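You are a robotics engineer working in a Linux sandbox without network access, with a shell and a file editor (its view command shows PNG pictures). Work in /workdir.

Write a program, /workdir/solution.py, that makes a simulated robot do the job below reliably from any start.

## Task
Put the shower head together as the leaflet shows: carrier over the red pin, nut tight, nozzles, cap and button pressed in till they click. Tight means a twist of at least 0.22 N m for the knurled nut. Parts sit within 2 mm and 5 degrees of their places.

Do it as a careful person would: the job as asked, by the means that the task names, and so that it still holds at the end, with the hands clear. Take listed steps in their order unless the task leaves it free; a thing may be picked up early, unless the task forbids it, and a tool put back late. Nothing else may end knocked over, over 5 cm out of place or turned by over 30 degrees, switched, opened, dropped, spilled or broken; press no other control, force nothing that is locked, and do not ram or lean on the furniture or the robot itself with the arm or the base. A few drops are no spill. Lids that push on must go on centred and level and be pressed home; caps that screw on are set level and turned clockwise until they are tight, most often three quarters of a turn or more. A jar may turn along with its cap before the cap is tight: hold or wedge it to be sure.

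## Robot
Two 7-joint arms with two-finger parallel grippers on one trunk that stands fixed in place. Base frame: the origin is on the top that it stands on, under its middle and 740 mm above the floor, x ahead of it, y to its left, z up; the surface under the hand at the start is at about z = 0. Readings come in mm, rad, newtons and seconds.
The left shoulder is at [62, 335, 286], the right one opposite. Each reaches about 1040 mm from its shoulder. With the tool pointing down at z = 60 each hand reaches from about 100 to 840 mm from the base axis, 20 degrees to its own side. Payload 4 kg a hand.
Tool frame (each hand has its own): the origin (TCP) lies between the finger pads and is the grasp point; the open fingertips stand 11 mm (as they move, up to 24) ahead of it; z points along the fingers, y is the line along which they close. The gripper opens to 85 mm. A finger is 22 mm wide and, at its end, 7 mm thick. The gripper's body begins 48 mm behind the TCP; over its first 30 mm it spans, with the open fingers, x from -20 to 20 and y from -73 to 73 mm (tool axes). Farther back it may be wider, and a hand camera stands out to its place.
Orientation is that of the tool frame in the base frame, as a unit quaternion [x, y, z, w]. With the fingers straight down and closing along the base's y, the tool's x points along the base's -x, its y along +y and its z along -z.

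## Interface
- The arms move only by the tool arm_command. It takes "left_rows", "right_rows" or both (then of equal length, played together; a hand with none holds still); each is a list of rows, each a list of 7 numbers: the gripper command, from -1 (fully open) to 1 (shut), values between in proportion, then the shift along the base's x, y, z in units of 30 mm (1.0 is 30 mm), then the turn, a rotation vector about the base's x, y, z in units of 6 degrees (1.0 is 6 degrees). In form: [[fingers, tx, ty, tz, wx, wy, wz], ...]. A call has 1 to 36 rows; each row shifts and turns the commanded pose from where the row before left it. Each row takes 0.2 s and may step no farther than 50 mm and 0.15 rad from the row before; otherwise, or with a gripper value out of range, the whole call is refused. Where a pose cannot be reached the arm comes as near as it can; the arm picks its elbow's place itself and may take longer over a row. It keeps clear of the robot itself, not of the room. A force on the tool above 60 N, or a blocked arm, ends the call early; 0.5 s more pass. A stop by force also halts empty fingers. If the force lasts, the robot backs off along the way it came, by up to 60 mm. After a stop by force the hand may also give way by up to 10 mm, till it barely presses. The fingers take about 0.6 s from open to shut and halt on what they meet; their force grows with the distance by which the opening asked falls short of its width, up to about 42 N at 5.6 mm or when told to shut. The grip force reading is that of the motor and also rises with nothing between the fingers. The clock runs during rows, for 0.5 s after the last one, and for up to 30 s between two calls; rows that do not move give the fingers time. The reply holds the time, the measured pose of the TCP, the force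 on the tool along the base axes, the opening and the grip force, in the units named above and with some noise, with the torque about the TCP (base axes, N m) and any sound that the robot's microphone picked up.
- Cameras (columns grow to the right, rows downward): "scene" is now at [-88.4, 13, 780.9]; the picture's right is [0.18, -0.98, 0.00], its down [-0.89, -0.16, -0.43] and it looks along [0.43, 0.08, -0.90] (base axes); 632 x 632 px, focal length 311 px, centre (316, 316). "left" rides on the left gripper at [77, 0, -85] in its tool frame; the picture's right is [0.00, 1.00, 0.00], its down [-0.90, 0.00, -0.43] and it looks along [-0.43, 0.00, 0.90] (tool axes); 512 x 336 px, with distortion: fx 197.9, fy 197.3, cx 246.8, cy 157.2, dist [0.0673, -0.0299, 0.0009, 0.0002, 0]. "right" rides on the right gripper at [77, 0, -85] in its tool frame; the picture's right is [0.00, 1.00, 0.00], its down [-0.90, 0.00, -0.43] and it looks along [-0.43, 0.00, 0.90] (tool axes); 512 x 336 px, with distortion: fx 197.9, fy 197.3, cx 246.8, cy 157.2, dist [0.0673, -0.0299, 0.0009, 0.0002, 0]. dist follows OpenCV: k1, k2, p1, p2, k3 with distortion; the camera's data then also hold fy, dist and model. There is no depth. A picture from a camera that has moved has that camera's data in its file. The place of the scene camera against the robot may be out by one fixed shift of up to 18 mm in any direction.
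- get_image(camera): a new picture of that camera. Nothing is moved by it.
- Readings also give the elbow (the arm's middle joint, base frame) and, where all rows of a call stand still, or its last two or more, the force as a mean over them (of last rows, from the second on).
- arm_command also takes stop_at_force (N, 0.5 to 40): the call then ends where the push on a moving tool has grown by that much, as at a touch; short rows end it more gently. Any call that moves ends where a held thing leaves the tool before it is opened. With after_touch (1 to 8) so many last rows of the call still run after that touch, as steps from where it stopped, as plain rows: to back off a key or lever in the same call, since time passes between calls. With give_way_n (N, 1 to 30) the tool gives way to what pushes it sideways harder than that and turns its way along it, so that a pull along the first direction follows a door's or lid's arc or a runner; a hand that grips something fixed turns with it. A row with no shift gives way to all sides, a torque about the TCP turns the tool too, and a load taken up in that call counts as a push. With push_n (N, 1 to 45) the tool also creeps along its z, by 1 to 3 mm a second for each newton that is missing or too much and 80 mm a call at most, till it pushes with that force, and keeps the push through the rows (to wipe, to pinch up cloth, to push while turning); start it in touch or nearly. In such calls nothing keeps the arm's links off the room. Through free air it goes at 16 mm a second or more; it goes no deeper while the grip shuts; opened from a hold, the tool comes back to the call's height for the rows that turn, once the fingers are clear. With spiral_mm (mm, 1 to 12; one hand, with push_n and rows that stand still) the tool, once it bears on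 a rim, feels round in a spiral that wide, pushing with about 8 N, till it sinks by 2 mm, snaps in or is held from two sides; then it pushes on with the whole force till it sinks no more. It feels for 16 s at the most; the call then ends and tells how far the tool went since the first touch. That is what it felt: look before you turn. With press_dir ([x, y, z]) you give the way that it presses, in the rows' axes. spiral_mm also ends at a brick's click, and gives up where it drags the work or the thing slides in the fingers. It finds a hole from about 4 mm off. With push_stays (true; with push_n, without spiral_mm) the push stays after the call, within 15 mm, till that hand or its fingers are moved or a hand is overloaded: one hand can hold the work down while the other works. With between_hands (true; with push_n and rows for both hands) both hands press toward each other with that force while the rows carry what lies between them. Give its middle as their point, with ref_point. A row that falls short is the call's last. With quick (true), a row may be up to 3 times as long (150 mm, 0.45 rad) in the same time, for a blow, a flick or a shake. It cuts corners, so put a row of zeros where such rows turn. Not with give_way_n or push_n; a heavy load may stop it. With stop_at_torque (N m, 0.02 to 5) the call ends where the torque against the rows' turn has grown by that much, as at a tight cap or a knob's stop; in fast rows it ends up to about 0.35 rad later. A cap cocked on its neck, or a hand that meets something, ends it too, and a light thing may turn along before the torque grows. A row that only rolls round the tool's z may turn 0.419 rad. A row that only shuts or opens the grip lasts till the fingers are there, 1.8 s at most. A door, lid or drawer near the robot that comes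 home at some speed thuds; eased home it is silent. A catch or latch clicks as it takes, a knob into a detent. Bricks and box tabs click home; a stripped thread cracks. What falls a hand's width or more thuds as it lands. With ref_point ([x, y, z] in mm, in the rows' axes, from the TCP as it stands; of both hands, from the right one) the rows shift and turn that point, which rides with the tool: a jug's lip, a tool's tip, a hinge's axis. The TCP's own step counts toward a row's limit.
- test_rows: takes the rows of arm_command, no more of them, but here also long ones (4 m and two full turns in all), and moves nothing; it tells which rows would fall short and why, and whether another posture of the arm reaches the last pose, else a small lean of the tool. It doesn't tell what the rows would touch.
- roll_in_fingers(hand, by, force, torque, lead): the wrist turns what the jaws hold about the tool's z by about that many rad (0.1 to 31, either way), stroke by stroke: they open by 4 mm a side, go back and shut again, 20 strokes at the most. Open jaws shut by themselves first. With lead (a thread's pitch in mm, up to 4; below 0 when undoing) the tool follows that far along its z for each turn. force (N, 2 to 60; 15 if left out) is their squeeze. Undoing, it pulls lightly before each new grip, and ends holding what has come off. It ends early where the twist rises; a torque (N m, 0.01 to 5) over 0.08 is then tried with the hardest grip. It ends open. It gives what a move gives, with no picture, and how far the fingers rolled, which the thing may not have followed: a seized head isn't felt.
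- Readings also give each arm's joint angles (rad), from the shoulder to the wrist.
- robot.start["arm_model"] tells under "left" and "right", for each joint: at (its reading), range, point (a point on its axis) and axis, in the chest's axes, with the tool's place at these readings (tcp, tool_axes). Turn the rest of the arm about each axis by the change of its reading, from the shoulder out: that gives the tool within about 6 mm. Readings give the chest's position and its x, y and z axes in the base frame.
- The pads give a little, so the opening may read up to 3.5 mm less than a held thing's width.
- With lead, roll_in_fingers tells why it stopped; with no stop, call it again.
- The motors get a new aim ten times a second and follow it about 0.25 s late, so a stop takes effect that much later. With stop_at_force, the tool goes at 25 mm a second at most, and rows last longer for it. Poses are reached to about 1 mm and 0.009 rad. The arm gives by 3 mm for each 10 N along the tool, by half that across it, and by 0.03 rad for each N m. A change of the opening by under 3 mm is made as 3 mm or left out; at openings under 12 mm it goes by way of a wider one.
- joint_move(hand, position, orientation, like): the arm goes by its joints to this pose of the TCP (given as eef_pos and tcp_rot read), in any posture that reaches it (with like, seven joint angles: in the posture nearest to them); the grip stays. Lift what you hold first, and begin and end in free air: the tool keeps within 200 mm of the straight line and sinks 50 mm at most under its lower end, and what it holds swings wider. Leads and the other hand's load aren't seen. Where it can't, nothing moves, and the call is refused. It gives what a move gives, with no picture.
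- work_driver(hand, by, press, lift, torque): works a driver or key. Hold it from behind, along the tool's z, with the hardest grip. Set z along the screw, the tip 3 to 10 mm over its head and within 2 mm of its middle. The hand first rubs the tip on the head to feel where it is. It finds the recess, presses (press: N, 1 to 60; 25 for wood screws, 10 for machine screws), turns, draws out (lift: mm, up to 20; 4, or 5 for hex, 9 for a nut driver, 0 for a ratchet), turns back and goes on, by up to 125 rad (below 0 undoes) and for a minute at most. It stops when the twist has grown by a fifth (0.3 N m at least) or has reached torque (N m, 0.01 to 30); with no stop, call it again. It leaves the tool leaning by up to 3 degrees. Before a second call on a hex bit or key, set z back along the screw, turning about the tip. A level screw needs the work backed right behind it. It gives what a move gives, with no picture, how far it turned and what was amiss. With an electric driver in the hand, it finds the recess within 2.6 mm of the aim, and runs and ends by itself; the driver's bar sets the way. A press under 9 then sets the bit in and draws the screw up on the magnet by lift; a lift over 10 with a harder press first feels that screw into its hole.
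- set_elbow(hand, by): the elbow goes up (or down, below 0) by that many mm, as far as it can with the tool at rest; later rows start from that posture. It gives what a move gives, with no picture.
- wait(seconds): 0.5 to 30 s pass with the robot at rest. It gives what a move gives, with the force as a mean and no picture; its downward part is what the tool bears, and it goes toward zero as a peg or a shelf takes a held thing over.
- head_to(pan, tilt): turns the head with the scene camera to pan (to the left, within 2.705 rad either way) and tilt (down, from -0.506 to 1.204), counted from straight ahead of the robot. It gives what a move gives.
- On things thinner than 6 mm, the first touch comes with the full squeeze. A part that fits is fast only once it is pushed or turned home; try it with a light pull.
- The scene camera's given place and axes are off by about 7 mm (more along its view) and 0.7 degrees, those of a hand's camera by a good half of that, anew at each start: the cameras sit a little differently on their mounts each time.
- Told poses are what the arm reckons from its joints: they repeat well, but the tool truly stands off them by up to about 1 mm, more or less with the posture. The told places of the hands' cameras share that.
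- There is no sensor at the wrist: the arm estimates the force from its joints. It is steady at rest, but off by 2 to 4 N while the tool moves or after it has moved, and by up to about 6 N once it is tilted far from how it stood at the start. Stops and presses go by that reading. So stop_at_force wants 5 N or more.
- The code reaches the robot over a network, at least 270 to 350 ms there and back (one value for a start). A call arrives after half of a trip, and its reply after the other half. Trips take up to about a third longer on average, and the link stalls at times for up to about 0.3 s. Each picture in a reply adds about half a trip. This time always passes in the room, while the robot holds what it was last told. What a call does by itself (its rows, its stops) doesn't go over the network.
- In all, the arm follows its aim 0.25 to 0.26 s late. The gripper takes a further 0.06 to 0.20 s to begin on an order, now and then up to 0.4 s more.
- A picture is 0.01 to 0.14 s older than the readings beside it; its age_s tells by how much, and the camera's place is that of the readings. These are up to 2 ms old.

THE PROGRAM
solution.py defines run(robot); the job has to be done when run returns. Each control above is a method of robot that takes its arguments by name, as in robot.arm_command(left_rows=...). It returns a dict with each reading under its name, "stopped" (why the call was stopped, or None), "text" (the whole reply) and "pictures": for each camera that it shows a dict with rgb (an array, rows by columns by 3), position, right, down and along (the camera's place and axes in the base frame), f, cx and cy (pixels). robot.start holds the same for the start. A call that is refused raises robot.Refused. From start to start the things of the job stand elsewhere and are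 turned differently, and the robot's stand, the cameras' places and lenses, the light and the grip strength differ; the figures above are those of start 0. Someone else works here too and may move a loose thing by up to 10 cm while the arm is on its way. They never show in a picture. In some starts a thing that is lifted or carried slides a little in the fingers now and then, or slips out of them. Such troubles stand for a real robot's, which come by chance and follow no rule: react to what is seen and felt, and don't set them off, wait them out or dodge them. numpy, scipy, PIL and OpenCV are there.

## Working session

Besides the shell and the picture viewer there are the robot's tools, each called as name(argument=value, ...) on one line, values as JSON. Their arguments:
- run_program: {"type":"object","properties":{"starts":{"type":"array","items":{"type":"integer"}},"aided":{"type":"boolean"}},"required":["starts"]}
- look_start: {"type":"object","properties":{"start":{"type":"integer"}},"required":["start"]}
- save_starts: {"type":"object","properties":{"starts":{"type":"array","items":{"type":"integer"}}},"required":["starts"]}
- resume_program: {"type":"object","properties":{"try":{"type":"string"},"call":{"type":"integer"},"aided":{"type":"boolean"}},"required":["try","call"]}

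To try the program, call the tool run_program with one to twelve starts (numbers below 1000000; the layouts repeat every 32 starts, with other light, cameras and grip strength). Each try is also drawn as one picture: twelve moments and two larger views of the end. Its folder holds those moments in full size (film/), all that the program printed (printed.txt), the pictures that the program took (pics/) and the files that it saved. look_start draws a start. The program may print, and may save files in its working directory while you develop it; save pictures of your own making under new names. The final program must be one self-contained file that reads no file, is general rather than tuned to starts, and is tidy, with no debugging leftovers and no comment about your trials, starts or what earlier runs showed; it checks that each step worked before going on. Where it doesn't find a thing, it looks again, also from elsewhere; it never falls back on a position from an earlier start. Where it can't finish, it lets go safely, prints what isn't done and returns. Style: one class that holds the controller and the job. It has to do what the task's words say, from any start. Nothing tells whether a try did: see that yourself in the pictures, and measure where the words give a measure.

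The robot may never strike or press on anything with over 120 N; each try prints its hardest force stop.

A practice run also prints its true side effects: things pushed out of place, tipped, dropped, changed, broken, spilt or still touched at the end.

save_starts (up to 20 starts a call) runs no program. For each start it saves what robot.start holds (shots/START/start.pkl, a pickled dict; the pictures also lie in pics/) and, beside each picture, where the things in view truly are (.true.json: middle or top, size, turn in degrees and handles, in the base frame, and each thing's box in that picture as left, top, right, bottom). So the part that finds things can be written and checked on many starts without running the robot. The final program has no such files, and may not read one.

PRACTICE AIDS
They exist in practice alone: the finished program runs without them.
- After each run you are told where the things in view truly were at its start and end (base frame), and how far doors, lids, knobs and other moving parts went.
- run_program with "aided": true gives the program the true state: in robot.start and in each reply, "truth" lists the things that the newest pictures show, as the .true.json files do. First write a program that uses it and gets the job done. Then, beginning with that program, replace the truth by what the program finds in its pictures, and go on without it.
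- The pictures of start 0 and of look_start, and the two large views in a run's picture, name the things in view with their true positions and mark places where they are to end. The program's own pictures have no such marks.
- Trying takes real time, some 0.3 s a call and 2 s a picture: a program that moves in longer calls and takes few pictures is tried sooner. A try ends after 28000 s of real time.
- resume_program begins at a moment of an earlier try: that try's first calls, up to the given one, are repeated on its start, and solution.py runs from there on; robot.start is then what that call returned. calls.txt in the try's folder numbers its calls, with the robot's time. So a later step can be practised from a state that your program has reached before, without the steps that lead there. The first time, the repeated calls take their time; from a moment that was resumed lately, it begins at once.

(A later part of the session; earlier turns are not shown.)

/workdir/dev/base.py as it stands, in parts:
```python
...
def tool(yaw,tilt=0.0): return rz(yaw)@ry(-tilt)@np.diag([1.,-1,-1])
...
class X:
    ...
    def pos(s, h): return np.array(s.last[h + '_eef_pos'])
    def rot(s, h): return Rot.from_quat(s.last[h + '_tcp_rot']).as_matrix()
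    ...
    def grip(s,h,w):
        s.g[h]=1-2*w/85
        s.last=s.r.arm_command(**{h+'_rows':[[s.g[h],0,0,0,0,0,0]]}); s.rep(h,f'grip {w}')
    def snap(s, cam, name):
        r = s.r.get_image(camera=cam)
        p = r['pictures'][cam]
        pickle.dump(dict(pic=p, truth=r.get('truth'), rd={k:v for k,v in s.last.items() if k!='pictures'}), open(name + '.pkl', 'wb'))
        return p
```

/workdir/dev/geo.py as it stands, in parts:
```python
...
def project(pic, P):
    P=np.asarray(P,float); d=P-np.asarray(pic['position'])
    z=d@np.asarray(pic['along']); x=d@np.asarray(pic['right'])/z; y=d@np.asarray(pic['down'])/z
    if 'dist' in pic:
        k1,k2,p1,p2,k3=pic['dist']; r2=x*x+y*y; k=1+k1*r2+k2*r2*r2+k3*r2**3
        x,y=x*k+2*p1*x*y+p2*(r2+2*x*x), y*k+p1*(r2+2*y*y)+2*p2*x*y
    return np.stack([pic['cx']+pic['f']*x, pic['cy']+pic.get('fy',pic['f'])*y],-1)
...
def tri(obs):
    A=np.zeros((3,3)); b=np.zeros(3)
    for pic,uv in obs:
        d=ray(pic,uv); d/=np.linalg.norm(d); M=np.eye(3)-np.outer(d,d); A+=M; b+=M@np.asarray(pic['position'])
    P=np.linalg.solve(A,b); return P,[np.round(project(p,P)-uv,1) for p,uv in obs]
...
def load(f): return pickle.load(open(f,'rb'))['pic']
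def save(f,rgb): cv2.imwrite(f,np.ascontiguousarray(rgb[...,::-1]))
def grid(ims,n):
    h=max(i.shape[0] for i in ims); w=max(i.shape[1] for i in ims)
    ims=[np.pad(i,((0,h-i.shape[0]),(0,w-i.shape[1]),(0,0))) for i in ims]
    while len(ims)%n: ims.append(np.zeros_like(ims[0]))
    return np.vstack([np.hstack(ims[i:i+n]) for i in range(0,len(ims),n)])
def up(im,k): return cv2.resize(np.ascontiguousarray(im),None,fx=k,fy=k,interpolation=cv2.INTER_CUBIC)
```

View /workdir/v/a.png

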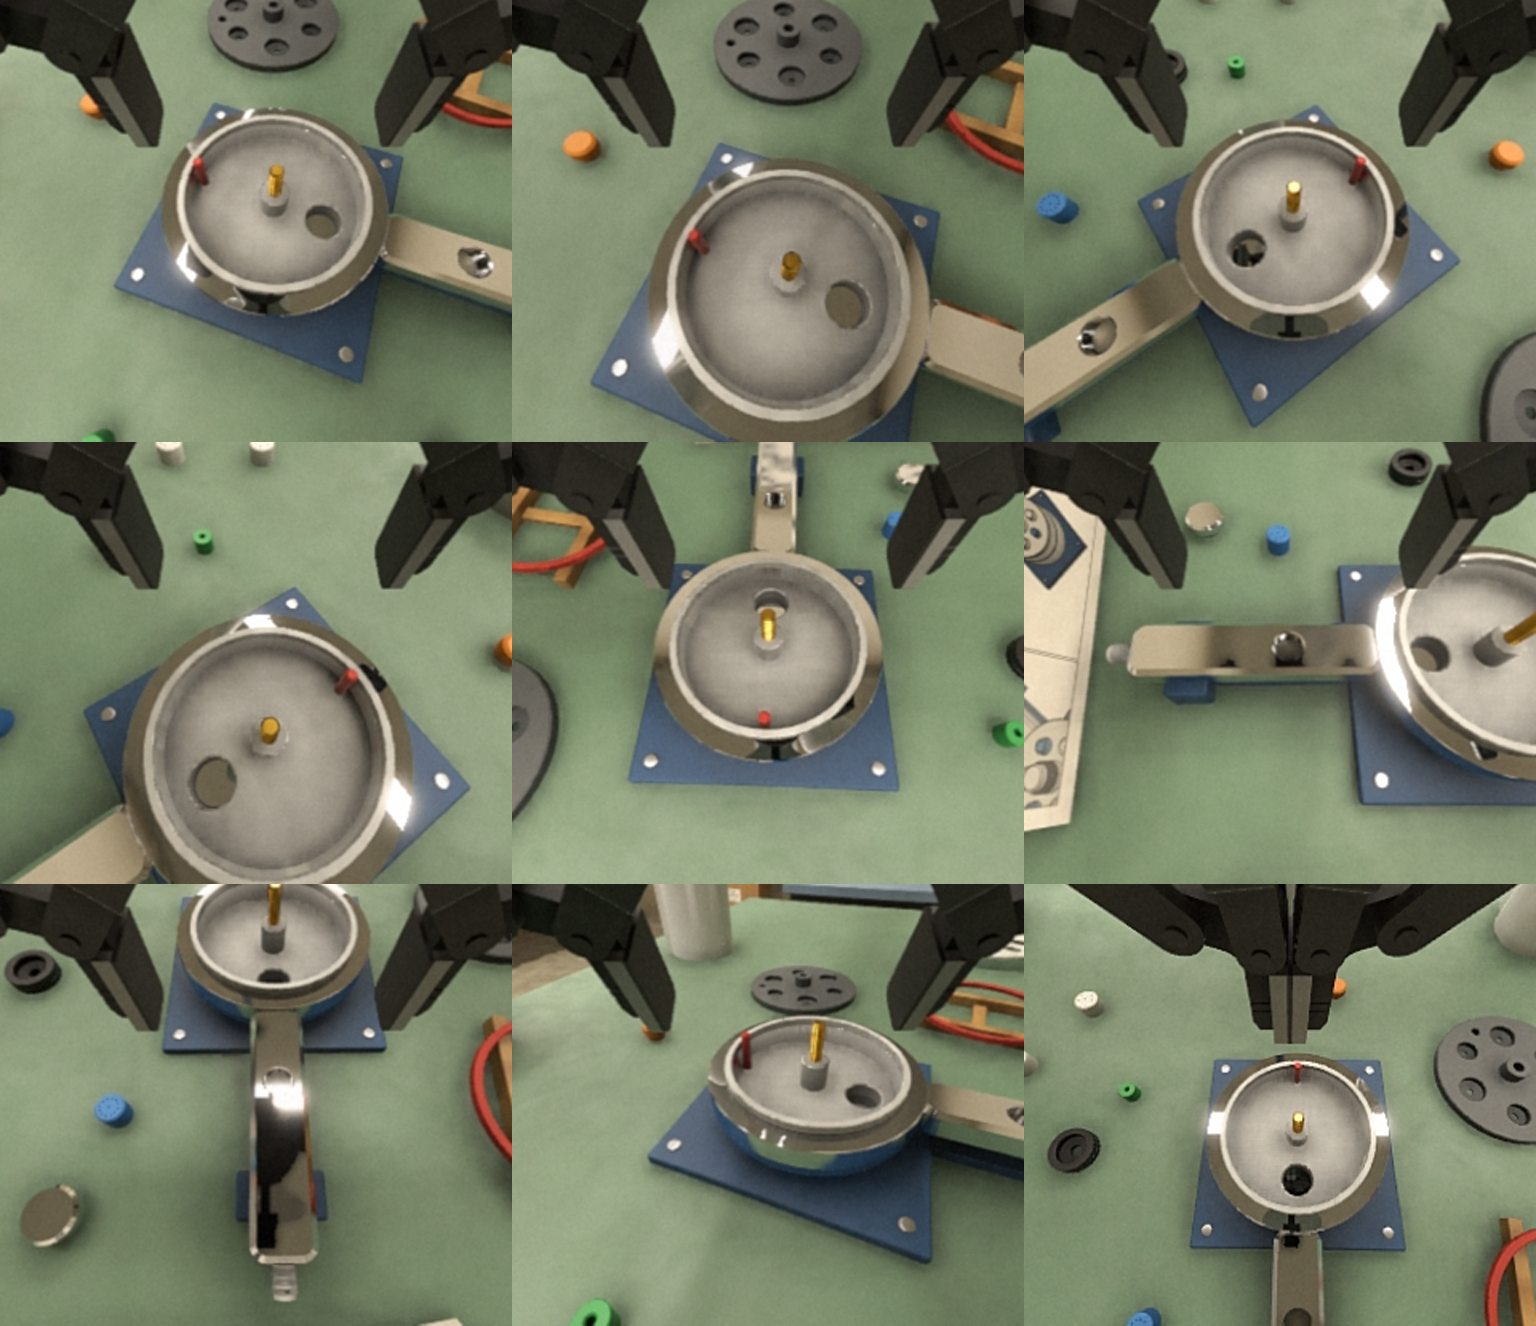

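```bash
cd /workdir; cat > dev/m1.py <<'EOF'
import sys; sys.path.insert(0,'dev')
from geo import *
np.set_printoptions(suppress=True,precision=1)
P=[load(f'runs/004_start0/{n}.pkl') for n in 'bodyright0 bodyright1 bodyright4 bodyright5 bodyright8 handle0 handle2 side0 shut'.split()]
def o(x,y):
    k=int(y//442)*3+int(x//512); x%=512; y%=442
    return P[k],np.array([511-((x+.5)/1.6-.5+100),335-((y+.5)/1.6-.5+60)])
F=dict(stud=[(277,172),(792,260),(1294,187),(270,724),(769,613),(818,1025)],
pin=[(198,163),(693,236),(1360,163),(351,676),(764,718),(746,1036)],
inlet=[(322,221),(848,305),(1246,248),(213,782),(863,1097)],
but=[(476,262),(1096,338),(775,497),(1289,649)],
A=[(220,115),(726,158),(1437,255),(442,781),(650,761)],
B=[(386,163),(920,220),(1260,393),(687,574),(1381,780)],
C=[(346,355),(1158,204),(108,714),(859,580),(1355,576),(906,1224)],
D=[(137,274),(619,368),(1314,118),(292,604),(878,768),(674,1144)],
cC=[(362,381),(1138,203),(84,712),(872,570),(1339,566),(930,1261)],
cD=[(115,286),(591,383),(1317,106),(296,588),(899,789),(649,1160)],
cA=[(213,104),(720,143),(1460,260),(469,787),(629,780)],
)
for k,v in F.items():
    p,r=tri([o(*a) for a in v]); print(k,p,np.abs(r).max())
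EOF
python3 dev/m1.py
```

```text
stud [314.1  50.9  64.3] 4.8
pin [264.9  51.3  44. ] 3.9
inlet [348.   51.8  17.5] 3.7
but [431.9  52.   31. ] 3.3
A [243.8 120.1  -2.3] 2.8
B [381.  119.    1.5] 2.9
C [381.3 -15.8   2.3] 3.6
D [246.3 -16.8   1.9] 3.3
cC [392.8 -26.5  -0.3] 3.3
cD [235.  -28.4  -2.7] 4.1
cA [233.1 130.7  -4.1] 2.8
```

```bash
cd /workdir; cat >> dev/geo.py <<'EOF'
from scipy.spatial.transform import Rotation as Rot
from scipy.optimize import least_squares
from scipy.ndimage import map_coordinates
def corr(pic,e):
    R=np.stack([pic['right'],pic['down'],pic['along']],1); q=dict(pic)
    q['position']=pic['position']+R@e[:3]; R=R@Rot.from_rotvec(np.array(e[3:6])/100).as_matrix()
    q['right'],q['down'],q['along']=R.T
    if len(e)>6: q['f']=pic['f']*(1+e[6]/100); q['fy']=pic['fy']*(1+e[6]/100)
    return q
def circ(c,r,z,n=48):
    a=np.arange(n)*2*np.pi/n
    return np.stack([c[0]+r*np.cos(a),c[1]+r*np.sin(a),z+0*a],1), np.stack([-np.sin(a),np.cos(a),0*a],1)
def line(a,b,n=20):
    a=np.array(a,float);b=np.array(b,float);t=np.linspace(.08,.92,n)[:,None]
    return a+(b-a)*t, np.tile((b-a)/np.linalg.norm(b-a),(n,1))
def find_edges(pic,P,T,reach,pol=0,ch=(1/3,1/3,1/3)):
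    """normal = tangent x up (outward for ccw circles); pol=+1 brighter outward"""
    uv=project(pic,P); t=project(pic,P+0.1*T)-uv; t/=np.linalg.norm(t,axis=1)[:,None]
    n=np.stack([-t[:,1],t[:,0]],1); o=project(pic,P+0.1*np.cross(T,[0,0,1]))-uv
    n*=np.sign((n*o).sum(1))[:,None]
    s=np.arange(-reach-1,reach+1.01,0.25)
    G=np.sqrt(pic['rgb'].astype(np.float32)/255)**2
    prof=0
    for k in (-1,0,1):
        xy=(uv[:,None]+s[None,:,None]*n[:,None]+k*t[:,None]).astype(np.float32)
        prof=prof+np.stack([map_coordinates(G[...,c],[xy[...,1],xy[...,0]],order=1,mode='nearest') for c in range(3)],-1)/3
    from scipy.ndimage import gaussian_filter1d
    d=gaussian_filter1d(prof,2.0,axis=1,order=1)*4
    g=np.linalg.norm(d,axis=2)/np.sqrt(3) if pol==0 else pol*(d@np.array(ch))
    g=g[:,3:-3]; s=s[3:-3]
    pk=np.zeros_like(g); pk[:,1:-1]=np.where((g[:,1:-1]>=g[:,:-2])&(g[:,1:-1]>g[:,2:]),g[:,1:-1],0)
    i=np.clip(np.argmax(pk*np.exp(-(s/reach)**2),1),1,len(s)-2); r=np.arange(len(i))
    a,b,c=g[r,i-1],g[r,i],g[r,i+1]; off=s[i]+0.25*np.clip(0.5*(a-c)/np.minimum(a-2*b+c,-1e-9),-1,1)
    H,W=G.shape[:2]
    ok=(pk[r,i]>0.015)&(uv[:,0]>3)&(uv[:,0]<W-4)&(uv[:,1]>3)&(uv[:,1]<H-4)
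    return uv+off[:,None]*n,n,ok
def draw(pic,curves,k=3,box=None):
    im=up(pic['rgb'],k).copy()
    for P in curves:
        for u,v in (project(pic,P)+.5)*k-.5:
            if abs(u)<9999 and abs(v)<9999: cv2.circle(im,(int(round(u*16)),int(round(v*16))),12,(255,0,255),-1,cv2.LINE_AA,4)
    if box is not None: im=im[box[1]*k:box[3]*k,box[0]*k:box[2]*k]
    return im
EOF
cat >> dev/m1.py <<'EOF'
names=list(F)
x0=np.concatenate([np.zeros(6)]+[tri([o(*a) for a in F[k]])[0] for k in names])
def res(x):
    r=[x[:3]/30,x[3:6]/5]
    for i,k in enumerate(names):
        for a in F[k]:
            p,uv=o(*a); r.append(project(corr(p,x[:6]),x[6+3*i:9+3*i])-uv)
    return np.concatenate(r)
s=least_squares(res,x0); print(s.x[:6], np.std(s.fun))
for i,k in enumerate(names): print(k,s.x[6+3*i:9+3*i])
np.save('dev/e0.npy',s.x[:6])
EOF
python3 dev/m1.py | tail -12
```

```text
[ 3.7  3.9 -6.  -0.2 -0.7  0.1] 0.5197657375270669
stud [313.4  50.2  72.3]
pin [264.4  50.6  51.8]
inlet [347.2  50.5  24.9]
but [432.2  51.9  38.6]
A [244.9 118.5   8.8]
B [381.  118.8   8.9]
C [381.3 -16.8   9.4]
D [245.9 -17.3   9.8]
cC [393.  -27.6   6.1]
cD [234.8 -28.9   5.2]
cA [234.5 128.9   7.2]
```

```bash
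cd /workdir; cat > dev/m2.py <<'EOF'
import sys; sys.path.insert(0,'dev')
from geo import *
np.set_printoptions(suppress=True,precision=2)
h=sys.argv[1]
pics=[load(f'runs/004_start0/body{h}{k}.pkl') for k in range(10)]
if h=='right': pics+=[load(f'runs/004_start0/{n}.pkl') for n in ('handle0','handle1','handle2','side0')]
e0=np.load('dev/e0.npy') if h=='right' else np.zeros(6)
par=dict(x=313.4,y=50.4,yaw=0.3,rci=54,rco=58,zc=46,rin=11,xin=34,zin=25,pl=79,zp=6,sc=68,rsc=3.7,zsc=8,xb=119,rb=9,zb=38.5,rpo=8,zpo=46,rs=3.8,zs=72,xp=-49,rp=3,zpin=52,f=0)
for i in range(6): par[f'e{i}']=e0[i]
keys=list(par)
def model(p):
    c=[]
    c.append(('ci',*circ((0,0),p['rci'],p['zc'],72),1))
    c.append(('co',*circ((0,0),p['rco'],p['zc'],72),0))
    c.append(('in',*circ((p['xin'],0),p['rin'],p['zin'],24),1))
    c.append(('b',*circ((p['xb'],0),p['rb'],p['zb'],24),0))
    c.append(('po',*circ((0,0),p['rpo'],p['zpo'],16),0))
    c.append(('st',*circ((0,0),p['rs'],p['zs'],12),0))
    c.append(('pin',*circ((p['xp'],0),p['rp'],p['zpin'],12),0))
    k=[(1,1),(-1,1),(-1,-1),(1,-1)]
    for i in range(4):
        c.append(('sc',*circ(np.array(k[i])*p['sc'],p['rsc'],p['zsc'],12),-1))
        c.append(('pl',*line([*np.array(k[i])*p['pl'],p['zp']],[*np.array(k[(i+1)%4])*p['pl'],p['zp']],16),0))
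    R=Rot.from_euler('z',p['yaw'],degrees=True).as_matrix()
    return [(n,P@R.T+[p['x'],p['y'],0],T@R.T,pol) for n,P,T,pol in c]
def E(p): return np.array([p[f'e{i}'] for i in range(6)]+[p['f']])
x=np.array([par[k] for k in keys],float); xi=x.copy()
for reach in ((3,2,2,1.5,1.5) if h=='right' else (10,8,6,4,3,2,2,1.5)):
    p=dict(zip(keys,x)); M=model(p); obs=[]
    for pic in pics:
        q=corr(pic,E(p)); obs.append([find_edges(q,P,T,reach,pol) for n,P,T,pol in M])
    def res(x):
        p=dict(zip(keys,x)); M=model(p); r=[(x-xi)/np.array([10 if (reach<4 or k[0]=='e' or k in('x','y','yaw')) and k!='f' else .01 for k in keys])]
        P=np.concatenate([m[1] for m in M])
        for pic,ob in zip(pics,obs):
            uv,n,ok=[np.concatenate(a) for a in zip(*ob)]
            r.append((((project(corr(pic,E(p)),P)-uv)*n).sum(1))[ok])
        return np.concatenate(r)
    s=least_squares(res,x,loss='cauchy',f_scale=reach/5); x=s.x
    print(reach,np.median(np.abs(s.fun)),len(s.fun))
p=dict(zip(keys,x)); print({k:round(float(v),2) for k,v in p.items()})
np.save(f'dev/e_{h}.npy',E(p)[:6])
ims=[]
for i in (1,4,8,13 if h=='right' else 7):
    q=corr(pics[i],E(p)); u,v=project(q,[p['x'],p['y'],40]).astype(int)
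    ims.append(draw(q,[m[1] for m in model(p)],4,(max(u-95,0),max(v-80,0),u+95,v+70))[::-1,::-1])
save('v/a.png',grid(ims,2))
EOF
python3 dev/m2.py left; python3 dev/m2.py right
```

```text
10 1.9768339630328953 2914
8 0.8055635146217082 3078
6 0.3014257234101837 3130
4 0.2584931575442246 3105
3 0.22734219676432804 3068
2 0.22328645299530286 3039
2 0.22221631953006418 3040
1.5 0.21600603643455657 3010
{'x': 314.7, 'y': 49.79, 'yaw': 0.09, 'rci': 54.07, 'rco': 54.07, 'zc': 44.62, 'rin': 11.57, 'xin': 33.75, 'zin': 24.01, 'pl': 80.29, 'zp': 5.13, 'sc': 68.25, 'rsc': 3.67, 'zsc': 7.57, 'xb': 118.52, 'rb': 9.17, 'zb': 37.07, 'rpo': 8.87, 'zpo': 43.65, 'rs': 3.98, 'zs': 70.64, 'xp': -49.62, 'rp': 2.37, 'zpin': 52.62, 'f': 0.0, 'e0': 0.16, 'e1': 2.7, 'e2': 10.44, 'e3': -0.61, 'e4': 0.81, 'e5': -0.74}
3 0.24090907064812767 4387
2 0.2230018396441913 4314
2 0.22247112465674068 4315
1.5 0.2149648925296276 4270
1.5 0.21502002552145283 4267
{'x': 313.43, 'y': 50.61, 'yaw': 0.16, 'rci': 53.96, 'rco': 57.89, 'zc': 46.75, 'rin': 11.54, 'xin': 33.62, 'zin': 26.1, 'pl': 80.13, 'zp': 7.42, 'sc': 67.98, 'rsc': 3.69, 'zsc': 10.25, 'xb': 119.11, 'rb': 8.75, 'zb': 38.31, 'rpo': 8.98, 'zpo': 46.59, 'rs': 3.84, 'zs': 73.18, 'xp': -49.29, 'rp': 2.23, 'zpin': 55.02, 'f': 0.0, 'e0': 3.32, 'e1': 4.26, 'e2': -7.4, 'e3': -0.16, 'e4': -0.63, 'e5': 0.24}
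```

View /workdir/v/a.png

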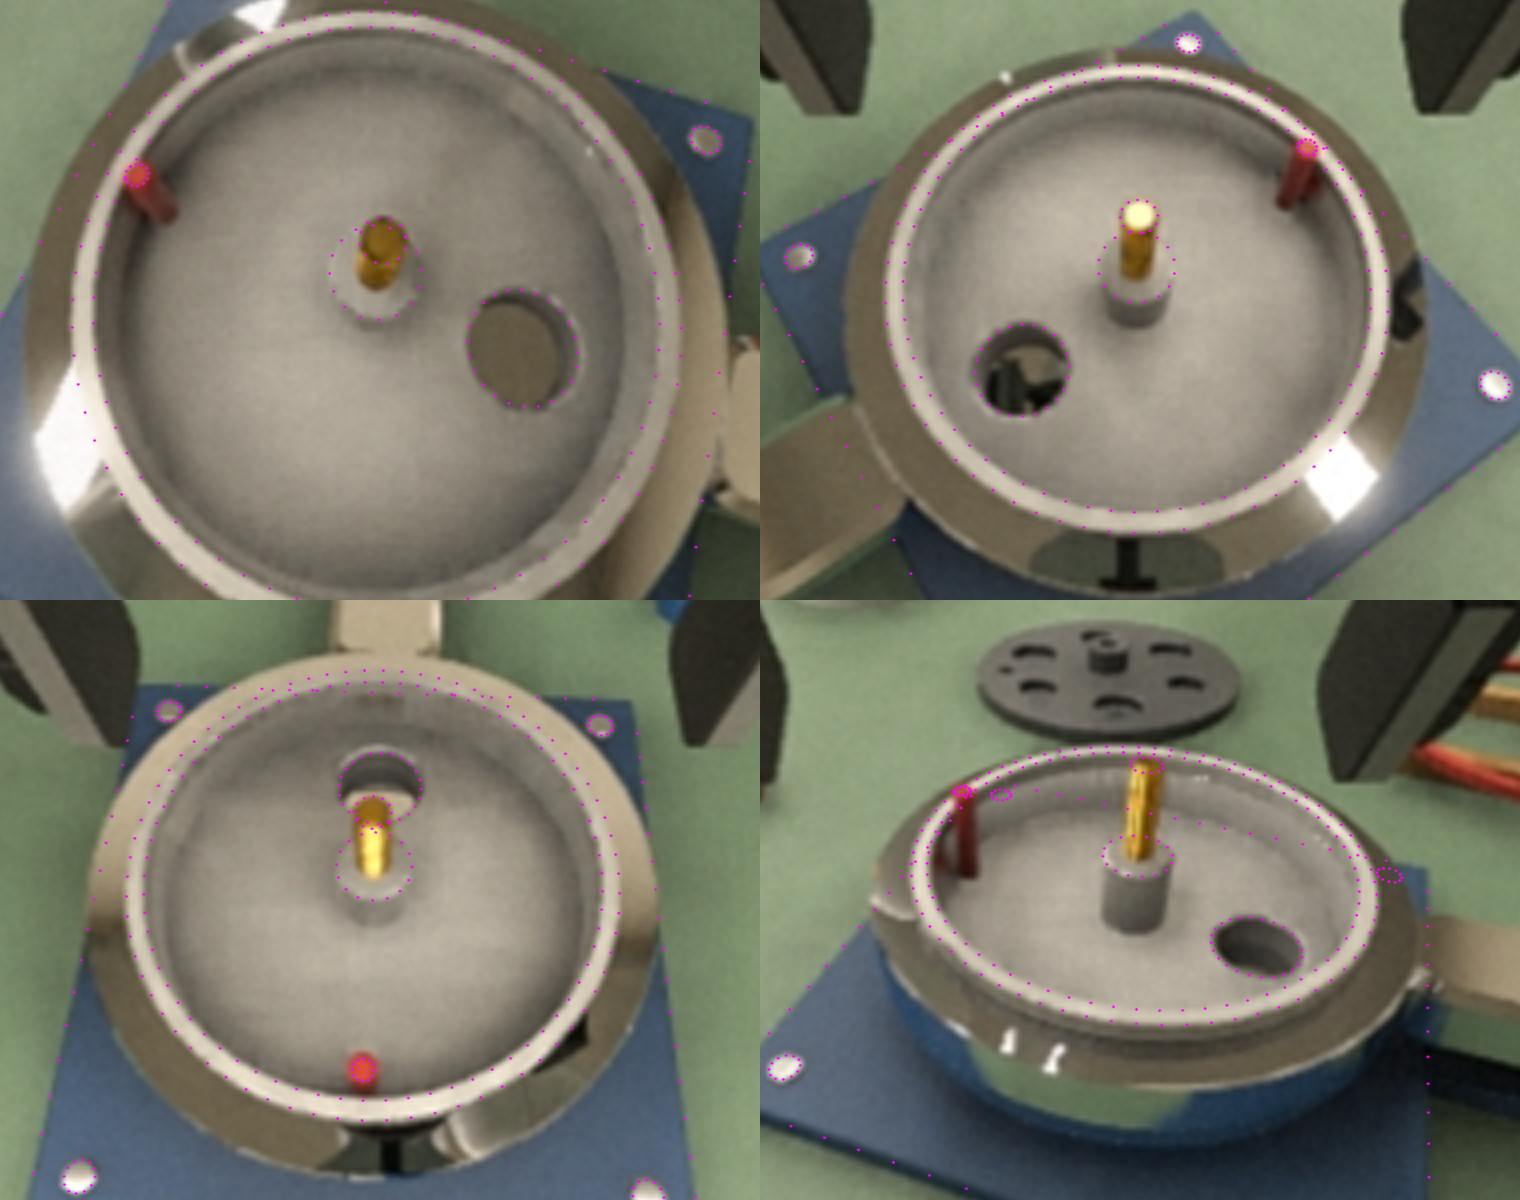

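```bash
cd /workdir; cat > dev/m3.py <<'EOF'
import sys; sys.path.insert(0,'dev')
from geo import *
np.set_printoptions(suppress=True,precision=2)
eL=np.load('dev/e_left.npy'); eR=np.load('dev/e_right.npy')
down=np.array([0,-0.43,0.903]) # tool z in camera axes
eL[:3]-=1.5*down; eR[:3]+=0.6*down
def fit(pics,par,model,fix=(),reaches=(4,3,2,2,1.5)):
    keys=list(par); x=np.array([par[k] for k in keys],float); xi=x.copy()
    def M(x):
        p=dict(zip(keys,x)); R=Rot.from_euler('z',p.get('yaw',0),degrees=True).as_matrix()
        return [(P@R.T+[p['x'],p['y'],0],T@R.T,pol) for (P,T),pol in model(p)]
    for it,reach in enumerate(reaches):
        m=M(x); obs=[[np.concatenate(a) for a in zip(*[find_edges(q,P,T,reach,pol) for P,T,pol in m])] for q in pics]
        def res(x):
            P=np.concatenate([a[0] for a in M(x)])
            return np.concatenate([(x-xi)/np.array([.01 if k in fix or (it==0 and k not in ('x','y','yaw')) else 10 for k in keys])]+[((project(q,P)-uv)*n).sum(1)[ok] for q,(uv,n,ok) in zip(pics,obs)])
        s=least_squares(res,x,loss='cauchy',f_scale=reach/5); x=s.x
    print(round(np.median(np.abs(s.fun)),2),{k:round(float(v),2) for k,v in zip(keys,x)})
    return [a[0] for a in M(x)],dict(zip(keys,x))
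def L(n,ks=(0,1,2),e=eL): return [corr(load(f'runs/003_start0/{n}{k}.pkl'),e) for k in ks]
def pol(r,a): return (r*np.cos(np.radians(a)),r*np.sin(np.radians(a)))
if __name__=='__main__':
  ims=[]
  def show(pics,out,half):
    c,p=out
    for q in pics[:2]:
        u,v=project(q,[p['x'],p['y'],15]).astype(int); ims.append(draw(q,c,3,(max(u-half,0),max(v-half,0),u+half,v+half-20))[::-1,::-1])
  P=L('ring'); show(P,fit(P,dict(x=440,y=237,ri=58.5,ro=64.5,z=18),lambda p:[(circ((0,0),p['ri'],p['z'],72),1),(circ((0,0),p['ro'],p['z'],72),0)]),100)
  ims.clear()
  P=L('car'); show(P,fit(P,dict(x=249,y=245,yaw=24,R=63.5,z=9,rp=42,r1=11.8,r2=9.8,rh=9,zh=21,rb=4.7,xp=49.5,rpin=4,a=30,zf=3,rf=2.5),
    lambda p:[(circ((0,0),p['R'],p['z'],72),1),(circ((0,0),p['rh'],p['zh'],20),0),(circ((0,0),p['rb'],p['zh'],12),1),(circ((-p['xp'],0),p['rpin'],p['z'],12),1)]+[(circ(pol(p['rp'],p['a']+60*i),p['r2' if i%2 else 'r1'],p['z'],24),1) for i in range(6)]+[(circ(pol(p['rp'],p['a']+60*i),p['rf'],p['zf'],8),0) for i in range(6)]),90)
  P=L('face'); show(P,fit(P,dict(x=470,y=471,yaw=218,R=69,z=20,rp=42,r1=12.5,r2=10.5,rh=17,zh=28,rb=10,a=30),
    lambda p:[(circ((0,0),p['R'],p['z'],72),-1),(circ((0,0),p['rh'],p['zh'],30),0),(circ((0,0),p['rb'],p['zh'],20),1)]+[(circ(pol(p['rp'],p['a']+60*i),p['r2' if i%2 else 'r1'],p['z'],24),1) for i in range(6)]),110)
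  save('v/a.png',grid(ims,2))
  for n,c,r,z,pl in [('filter',[384,-270],11,20,-1),('jet',[319,-226],9,17,0),('nut',[323,-137],18,12,0),('lim',[270,-103],7.5,14,0),('rain',[243,-210],11,17,-1),('cap',[499,-74],13,14,0)]:
    print(n,end=' '); fit(L(n,(0,1),eR),dict(x=c[0],y=c[1],r=r,z=z),lambda p:[(circ((0,0),p['r'],p['z'],40),pl)],reaches=(2,2,1.5))
  for n,c,r,z,pl in [('filter',[384,-270],8,20,1),('nut',[323,-137],12,12,1),('nut',[323,-137],4.3,5,-1)]:
    print(n,'in',end=' '); fit(L(n,(0,1),eR),dict(x=c[0],y=c[1],r=r,z=z),lambda p:[(circ((0,0),p['r'],p['z'],40),pl)],reaches=(2,2,1.5))
  fit(L('but'),dict(x=149,y=92,r=9,z=15,r2=10.5,z2=13),lambda p:[(circ((0,0),p['r'],p['z'],40),-1),(circ((0,0),p['r2'],p['z2'],40),0)],reaches=(2,2,1.5))
EOF
python3 dev/m3.py
```

```text
0.17 {'x': 440.46, 'y': 237.27, 'ri': 58.51, 'ro': 64.45, 'z': 17.98}
0.24 {'x': 249.55, 'y': 244.78, 'yaw': 24.24, 'R': 64.15, 'z': 8.79, 'rp': 39.88, 'r1': 11.7, 'r2': 9.7, 'rh': 9.47, 'zh': 21.79, 'rb': 4.48, 'xp': 49.09, 'rpin': 4.04, 'a': 29.98, 'zf': 4.73, 'rf': 2.88}
0.18 {'x': 470.13, 'y': 470.96, 'yaw': 217.99, 'R': 68.47, 'z': 19.59, 'rp': 39.97, 'r1': 11.85, 'r2': 9.82, 'rh': 17.73, 'zh': 28.78, 'rb': 10.76, 'a': 30.01}
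filter 0.16 {'x': 383.99, 'y': -268.86, 'r': 10.95, 'z': 20.63}
jet 0.27 {'x': 318.07, 'y': -224.96, 'r': 8.57, 'z': 16.75}
nut 0.19 {'x': 322.36, 'y': -135.89, 'r': 17.97, 'z': 11.27}
lim 0.22 {'x': 269.68, 'y': -101.72, 'r': 7.26, 'z': 14.64}
rain 0.11 {'x': 242.01, 'y': -209.1, 'r': 10.95, 'z': 16.83}
cap 0.17 {'x': 498.06, 'y': -72.98, 'r': 12.84, 'z': 15.65}
filter in 0.22 {'x': 383.81, 'y': -268.91, 'r': 7.96, 'z': 20.4}
nut in 0.19 {'x': 322.04, 'y': -135.87, 'r': 12.56, 'z': 10.6}
nut in 0.23 {'x': 322.36, 'y': -136.0, 'r': 3.89, 'z': 4.05}
0.14 {'x': 149.48, 'y': 91.74, 'r': 8.51, 'z': 15.81, 'r2': 10.53, 'z2': 13.17}
```

View /workdir/v/a.png

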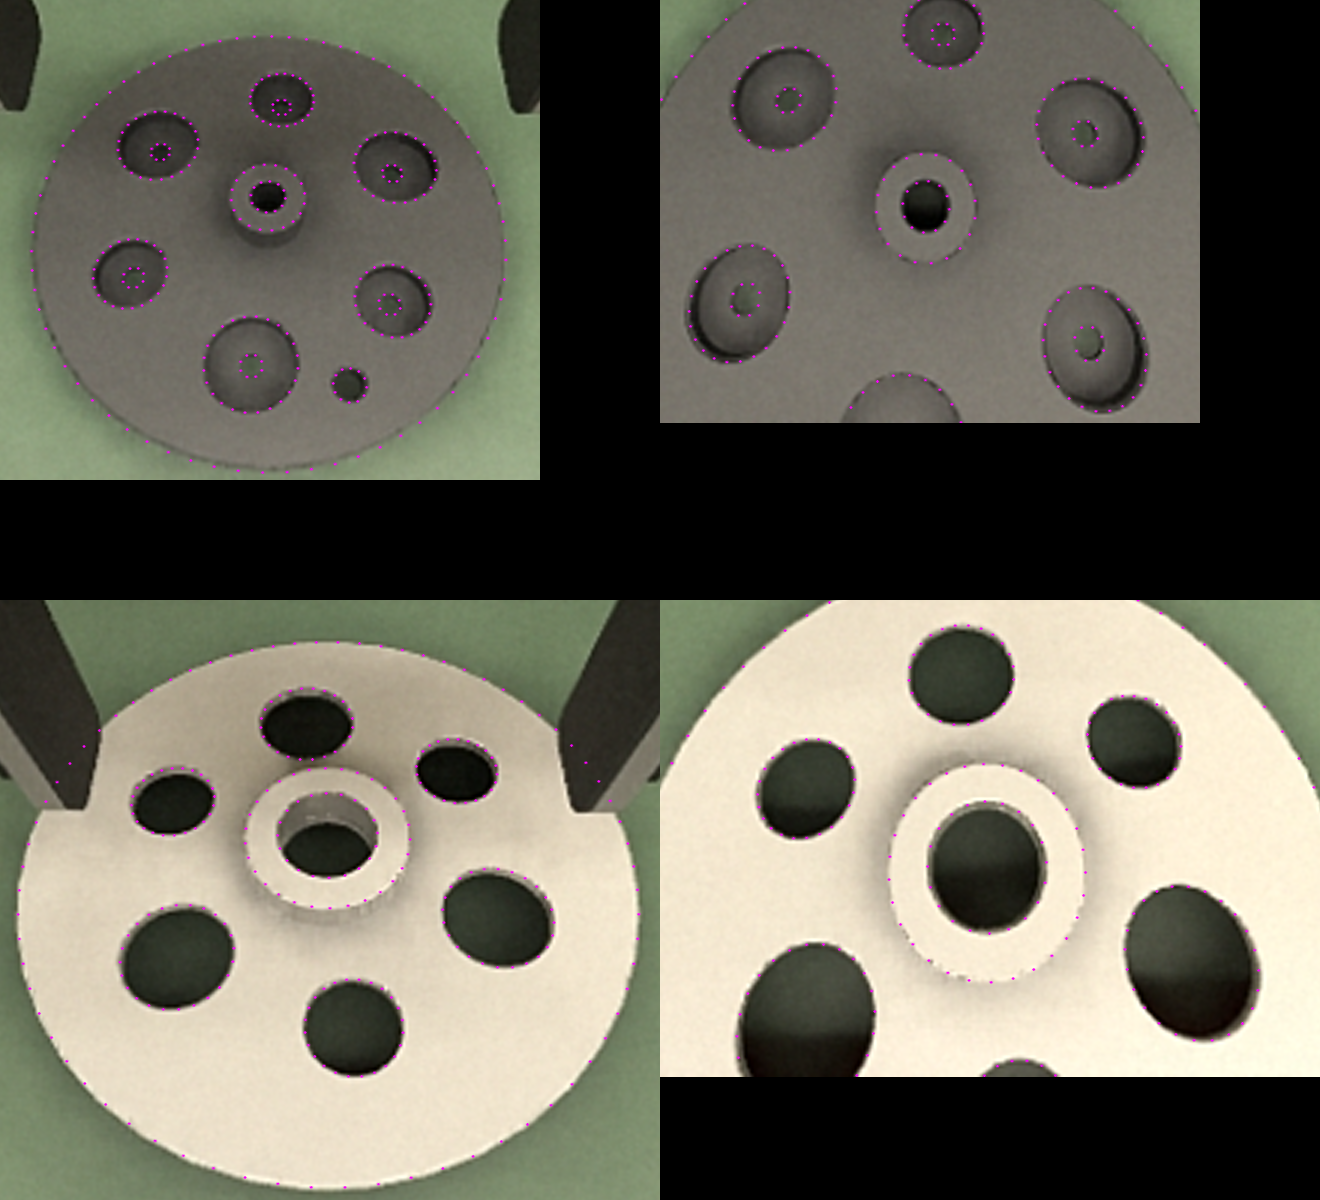

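```bash
cd /workdir; cat >> dev/base.py <<'EOF'
def tip(w): return 11+np.sqrt(56.8**2-(w/2-5.5)**2)-43.1
class Y(X):
    def __init__(s,robot):
        super().__init__(robot); s.cmd={}; s.sync('left'); s.sync('right')
    def sync(s,h): s.cmd[h]=(s.pos(h),s.rot(h))
    def rep(s,h,what):
        l=s.last
        extra=[x[:200] for x in l['text'].split('\n') if not x.startswith(('left_','right_','t:','chest','head pan','left joints','right joints','stopped in'))]
        print(what,h[0],'t',l['t'],'->', l[h+'_eef_pos'], (l['stopped'] or '')[:70], 'F',l[h+'_contact_force'],'T',l[h+'_wrist_torque'],'w', l[h+'_gripper_width'],l[h+'_gripper_force'],extra or '')
    def jm(s,h,p,R): super().jm(h,p,R); s.sync(h)
    def go(s,h,p,R=None,step=40,hold=0,w=None,**kw):
        if w is not None: s.g[h]=1-2*w/85
        p=np.array(p,float); p0,R0=s.cmd[h]
        if R is None: R=R0
        d=p-p0; w=Rot.from_matrix(R@R0.T).as_rotvec()
        n = max(1, int(np.ceil(max(np.linalg.norm(d) / step, np.linalg.norm(w) / 0.14))))
        rows = [[s.g[h], *(d / n / 30), *(w / n / np.radians(6))]] * n + [[s.g[h], 0,0,0,0,0,0]] * hold
        rows = [[float(v) for v in r] for r in rows]
        s.cmd[h]=(p,R)
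        for i in range(0, len(rows), 36):
            s.last = s.r.arm_command(**{h + '_rows': rows[i:i + 36]}, **kw)
            if s.last['stopped']: s.sync(h); break
        s.rep(h,f'go {np.round(p,1)}')
    def by(s,h,d,**kw): s.go(h,s.cmd[h][0]+d,**kw)
    def settle(s,h,p,n=3):
        for i in range(n):
            e=np.array(p)-s.pos(h)
            if np.abs(e).max()<0.15: break
            s.by(h,e)
    def pick(s,h,c,z,yaw,w,gw=0):
        R=tool(yaw); t=tip(w)
        s.go(h,[*c,125],R,w=w+14)
        s.go(h,[*c,z+t+15],R); s.go(h,[*c,z+t],R,step=10); s.settle(h,[*c,z+t],2)
        s.grip(h,gw)
        s.by(h,[0,0,10],step=10)
        s.go(h,[*c,125])
    def probe(s,h,c,z0,z1,yaw,w,name,dz=1.5,fmax=15):
        R=tool(yaw); t=tip(w)
        s.go(h,[*c,125],R); s.go(h,[*c,z0+t+5],R); s.go(h,[*c,z0+t],R,step=5); s.settle(h,[*c,z0+t]); s.snap(h,name+'_above')
        z=z0
        while z>z1:
            z-=dz; s.by(h,[0,0,-dz],hold=2); print('     tipz',round(s.pos(h)[2]-t,1))
            if s.last[h+'_contact_force'][2]>fmax: break
        s.snap(h,name+'_in')
    def leave(s,h,w,name):
        s.cmd[h][0][2]+=0
        s.go(h,[*s.cmd[h][0][:2],s.pos(h)[2]+0.3])
        s.grip(h,w); s.by(h,[0,0,25],step=10); s.snap(h,name+'_left'); s.go(h,[*s.cmd[h][0][:2],125])
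        p=s.cmd[h][0]; s.go(h,p-60*s.cmd[h][1][:,0]); s.snap(h,name+'_top')
EOF
cat dev/base.py > solution.py; cat >> solution.py <<'EOF'
def run(robot):
    x = Y(robot)
    x.jm('left',[150,650,330],tool(1.3))
    x.jm('right',[380,-200,200],tool(1.0))
    h='right'; B=np.array([313.43,50.61]); ya=np.radians(0.16)
    def at(r,a): return B+r*np.array([np.cos(ya+np.radians(a)),np.sin(ya+np.radians(a))])
    x.pick(h,[383.9,-268.9],12,0,22)
    x.probe(h,at(33.7,0),41,20,0,22,'filter',dz=2,fmax=8); x.leave(h,26,'filter')
    x.pick(h,[269.7,-101.8],9,0,15)
    x.probe(h,at(33.7,0),48,25,0,15,'lim',dz=2,fmax=8); x.leave(h,20,'lim')
    x.go(h,[300,-300,200]); 
    h='left'; B=np.array([314.7,49.8])
    x.jm(h,[440,237,200],tool(-0.3))
    d=np.array([np.cos(np.radians(82)),np.sin(np.radians(82))])
    x.pick(h,np.array([440.4,237.3])+61.5*d,14.5,np.radians(-8),6)
    x.snap(h,'ring_held')
    x.probe(h,B+61.5*d,53,35,np.radians(-8),6,'ring',dz=1.5,fmax=6); x.leave(h,13,'ring')
    x.go(h,[*B,130]); x.snap(h,'ring_c')
    x.go(h,[*(B+[50,0]),110],tool(0,-0.45)); x.snap(h,'ring_side')
    x.go(h,[300,400,250],tool(0))
EOF
```

```text
(no output)
```

run_program(starts=[0], aided=true)

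```text
start 0: the program ran to its end; ended at 140 s after 101 calls; force stops 0; side effects: none; picture: runs/005_start0/film.png
truly, at the start (base frame, mm): water filter middle [384.0, -270.0, 10.0], turned -49.0 degrees; flow limiter middle [270.0, -103.0, 7.0], turned 26.0 degrees; sealing ring middle [440.0, 237.0, 15.0], turned -98.0 degrees; nozzle carrier middle [249.0, 245.0, 11.0], turned -66.0 degrees; spray face middle [470.0, 471.0, 14.0], turned 128.0 degrees; rain nozzle middle [243.0, -210.0, 9.0], turned -140.0 degrees; jet nozzle middle [319.0, -226.0, 9.0], turned -35.0 degrees; rain nozzle middle [173.0, -164.0, 9.0], turned -17.0 degrees; jet nozzle middle [440.0, -53.0, 9.0], turned 141.0 degrees; rain nozzle middle [144.0, -272.0, 9.0], turned -161.0 degrees; jet nozzle middle [263.0, -314.0, 9.0], turned -26.0 degrees; knurled nut middle [323.0, -137.0, 6.0], turned -74.0 degrees; trim cap middle [499.0, -74.0, 7.0], turned 164.0 degrees; mode button middle [149.0, 92.0, 8.0], turned 76.0 degrees; leaflet middle [674.0, -58.0, 133.0], turned -82.0 degrees; ring rest middle [440.0, 237.0, 6.0], turned -98.0 degrees
truly, at the end (base frame, mm): water filter middle [348.0, 50.0, 26.0], turned -52.0 degrees; flow limiter middle [348.0, 50.0, 38.0], turned 27.0 degrees; sealing ring middle [441.0, 239.0, 15.0], turned -97.0 degrees; nozzle carrier middle [249.0, 245.0, 11.0], turned -66.0 degrees; spray face middle [470.0, 471.0, 14.0], turned 128.0 degrees; rain nozzle middle [243.0, -210.0, 9.0], turned -140.0 degrees; jet nozzle middle [319.0, -226.0, 9.0], turned -35.0 degrees; rain nozzle middle [173.0, -164.0, 9.0], turned -17.0 degrees; jet nozzle middle [440.0, -53.0, 9.0], turned 141.0 degrees; rain nozzle middle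 [144.0, -272.0, 9.0], turned -161.0 degrees; jet nozzle middle [263.0, -314.0, 9.0], turned -26.0 degrees; knurled nut middle [323.0, -137.0, 6.0], turned -74.0 degrees; trim cap middle [499.0, -74.0, 7.0], turned 164.0 degrees; mode button middle [149.0, 92.0, 8.0], turned 76.0 degrees; ring rest middle [440.0, 239.0, 6.0], turned -97.0 degrees
 l t 106.5 -> [449.1, 297.9, 125.7]  F [0.5, 0.8, -1.7] T [0.05, 0.29, 0.14] w 0.0 32.9 
go [323.3 110.7 125. ] l t 109.0 -> [323.3, 110.7, 125.5]  F [1.9, 2.8, 0.9] T [-0.42, 0.43, 0.05] w 0.0 32.6 
go [323.3 110.7  82.6] l t 110.2 -> [323.5, 110.2, 82.9]  F [0.0, 0.9, 0.1] T [-0.03, 0.08, 0.14] w 0.0 33.3 
go [323.3 110.7  77.6] l t 111.2 -> [323.7, 110.6, 77.9]  F [-0.5, 0.5, -0.9] T [-0.19, 0.11, 0.08] w 0.0 33.0 
go [322.8 110.8  77.4] l t 112.2 -> [323.7, 110.6, 77.9]  F [-0.4, 0.5, -1.0] T [-0.17, 0.13, 0.07] w 0.0 33.3 
go [322.4 110.9  77.1] l t 113.2 -> [322.6, 110.1, 76.8]  F [1.9, 0.5, 0.2] T [-0.11, 0.36, 0.09] w 0.0 33.5 
go [323.  111.5  78. ] l t 114.3 -> [323.3, 111.3, 78.0]  F [1.4, 0.5, 0.6] T [-0.15, 0.22, 0.0] w 0.0 33.2 
go [323.  111.5  76.5] l t 116.1 -> [323.7, 111.2, 76.3]  F [1.1, -0.3, 2.7] T [0.09, 0.29, 0.02] w 0.0 33.2 
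     tipz 51.7
go [323.  111.5  75. ] l t 117.6 -> [323.7, 111.2, 75.4]  F [0.7, -1.0, 3.0] T [0.07, 0.43, 0.14] w 0.0 33.2 
     tipz 50.8
go [323.  111.5  73.5] l t 119.0 -> [323.6, 111.2, 73.1]  F [1.6, -0.1, 2.5] T [0.02, 0.41, 0.04] w 0.0 32.7 
     tipz 48.5
go [323.  111.5  72. ] l t 120.4 -> [323.7, 111.3, 72.2]  F [0.4, 0.7, 0.1] T [-0.04, 0.21, 0.05] w 0.0 32.9 
     tipz 47.6
go [323.  111.5  70.5] l t 121.8 -> [323.8, 111.2, 70.2]  F [1.3, -1.6, 2.4] T [0.28, 0.24, 0.04] w 0.0 32.7 
     tipz 45.6
go [323.  111.5  69. ] l t 123.2 -> [324.2, 110.9, 70.0]  F [1.6, -1.5, 3.5] T [0.25, 0.16, 0.11] w 0.0 32.9 
     tipz 45.4
go [323.  111.5  67.5] l t 124.7 -> [324.2, 110.9, 70.0]  F [1.1, -1.0, 6.8] T [0.24, 0.18, 0.12] w 0.0 33.1 
     tipz 45.4
go [323.  111.5  70.3] l t 126.2 -> [323.5, 111.4, 69.9]  F [0.0, -0.2, 1.2] T [0.18, 0.13, 0.12] w 0.0 33.1 
grip 13 l t 127.4 -> [323.6, 111.4, 71.0]  F [-0.2, -1.5, -1.3] T [0.37, 0.08, 0.23] w 12.7 0.1 
go [323.  111.5  95.3] l t 128.8 -> [324.3, 110.8, 96.1]  F [1.2, 0.9, -2.1] T [-0.32, 0.35, -0.06] w 12.7 0.0 
go [323.  111.5 125. ] l t 130.2 -> [323.5, 111.2, 125.1]  F [1.2, -0.8, -0.4] T [0.15, 0.32, 0.12] w 12.7 0.2 
go [263.6 119.9 125. ] l t 131.7 -> [263.8, 119.9, 125.6]  F [3.0, 0.8, -1.1] T [-0.01, 0.65, 0.0] w 12.7 0.1 
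go [314.7  49.8 130. ] l t 133.6 -> [315.1, 48.9, 129.5]  F [0.7, 1.4, 1.7] T [-0.27, 0.24, 0.22] w 12.7 0.0 
go [364.7  49.8 110. ] l t 135.6 -> [365.4, 49.2, 110.4]  F [2.1, 1.1, 0.9] T [-0.13, 0.23, 0.14] w 12.7 0.1 
go [300. 400. 250.] l t 139.7 -> [301.3, 398.5, 249.6]  F [-1.3, -0.6, -1.0] T [0.29, -0.14, 0.2] w 12.7 0.0
```

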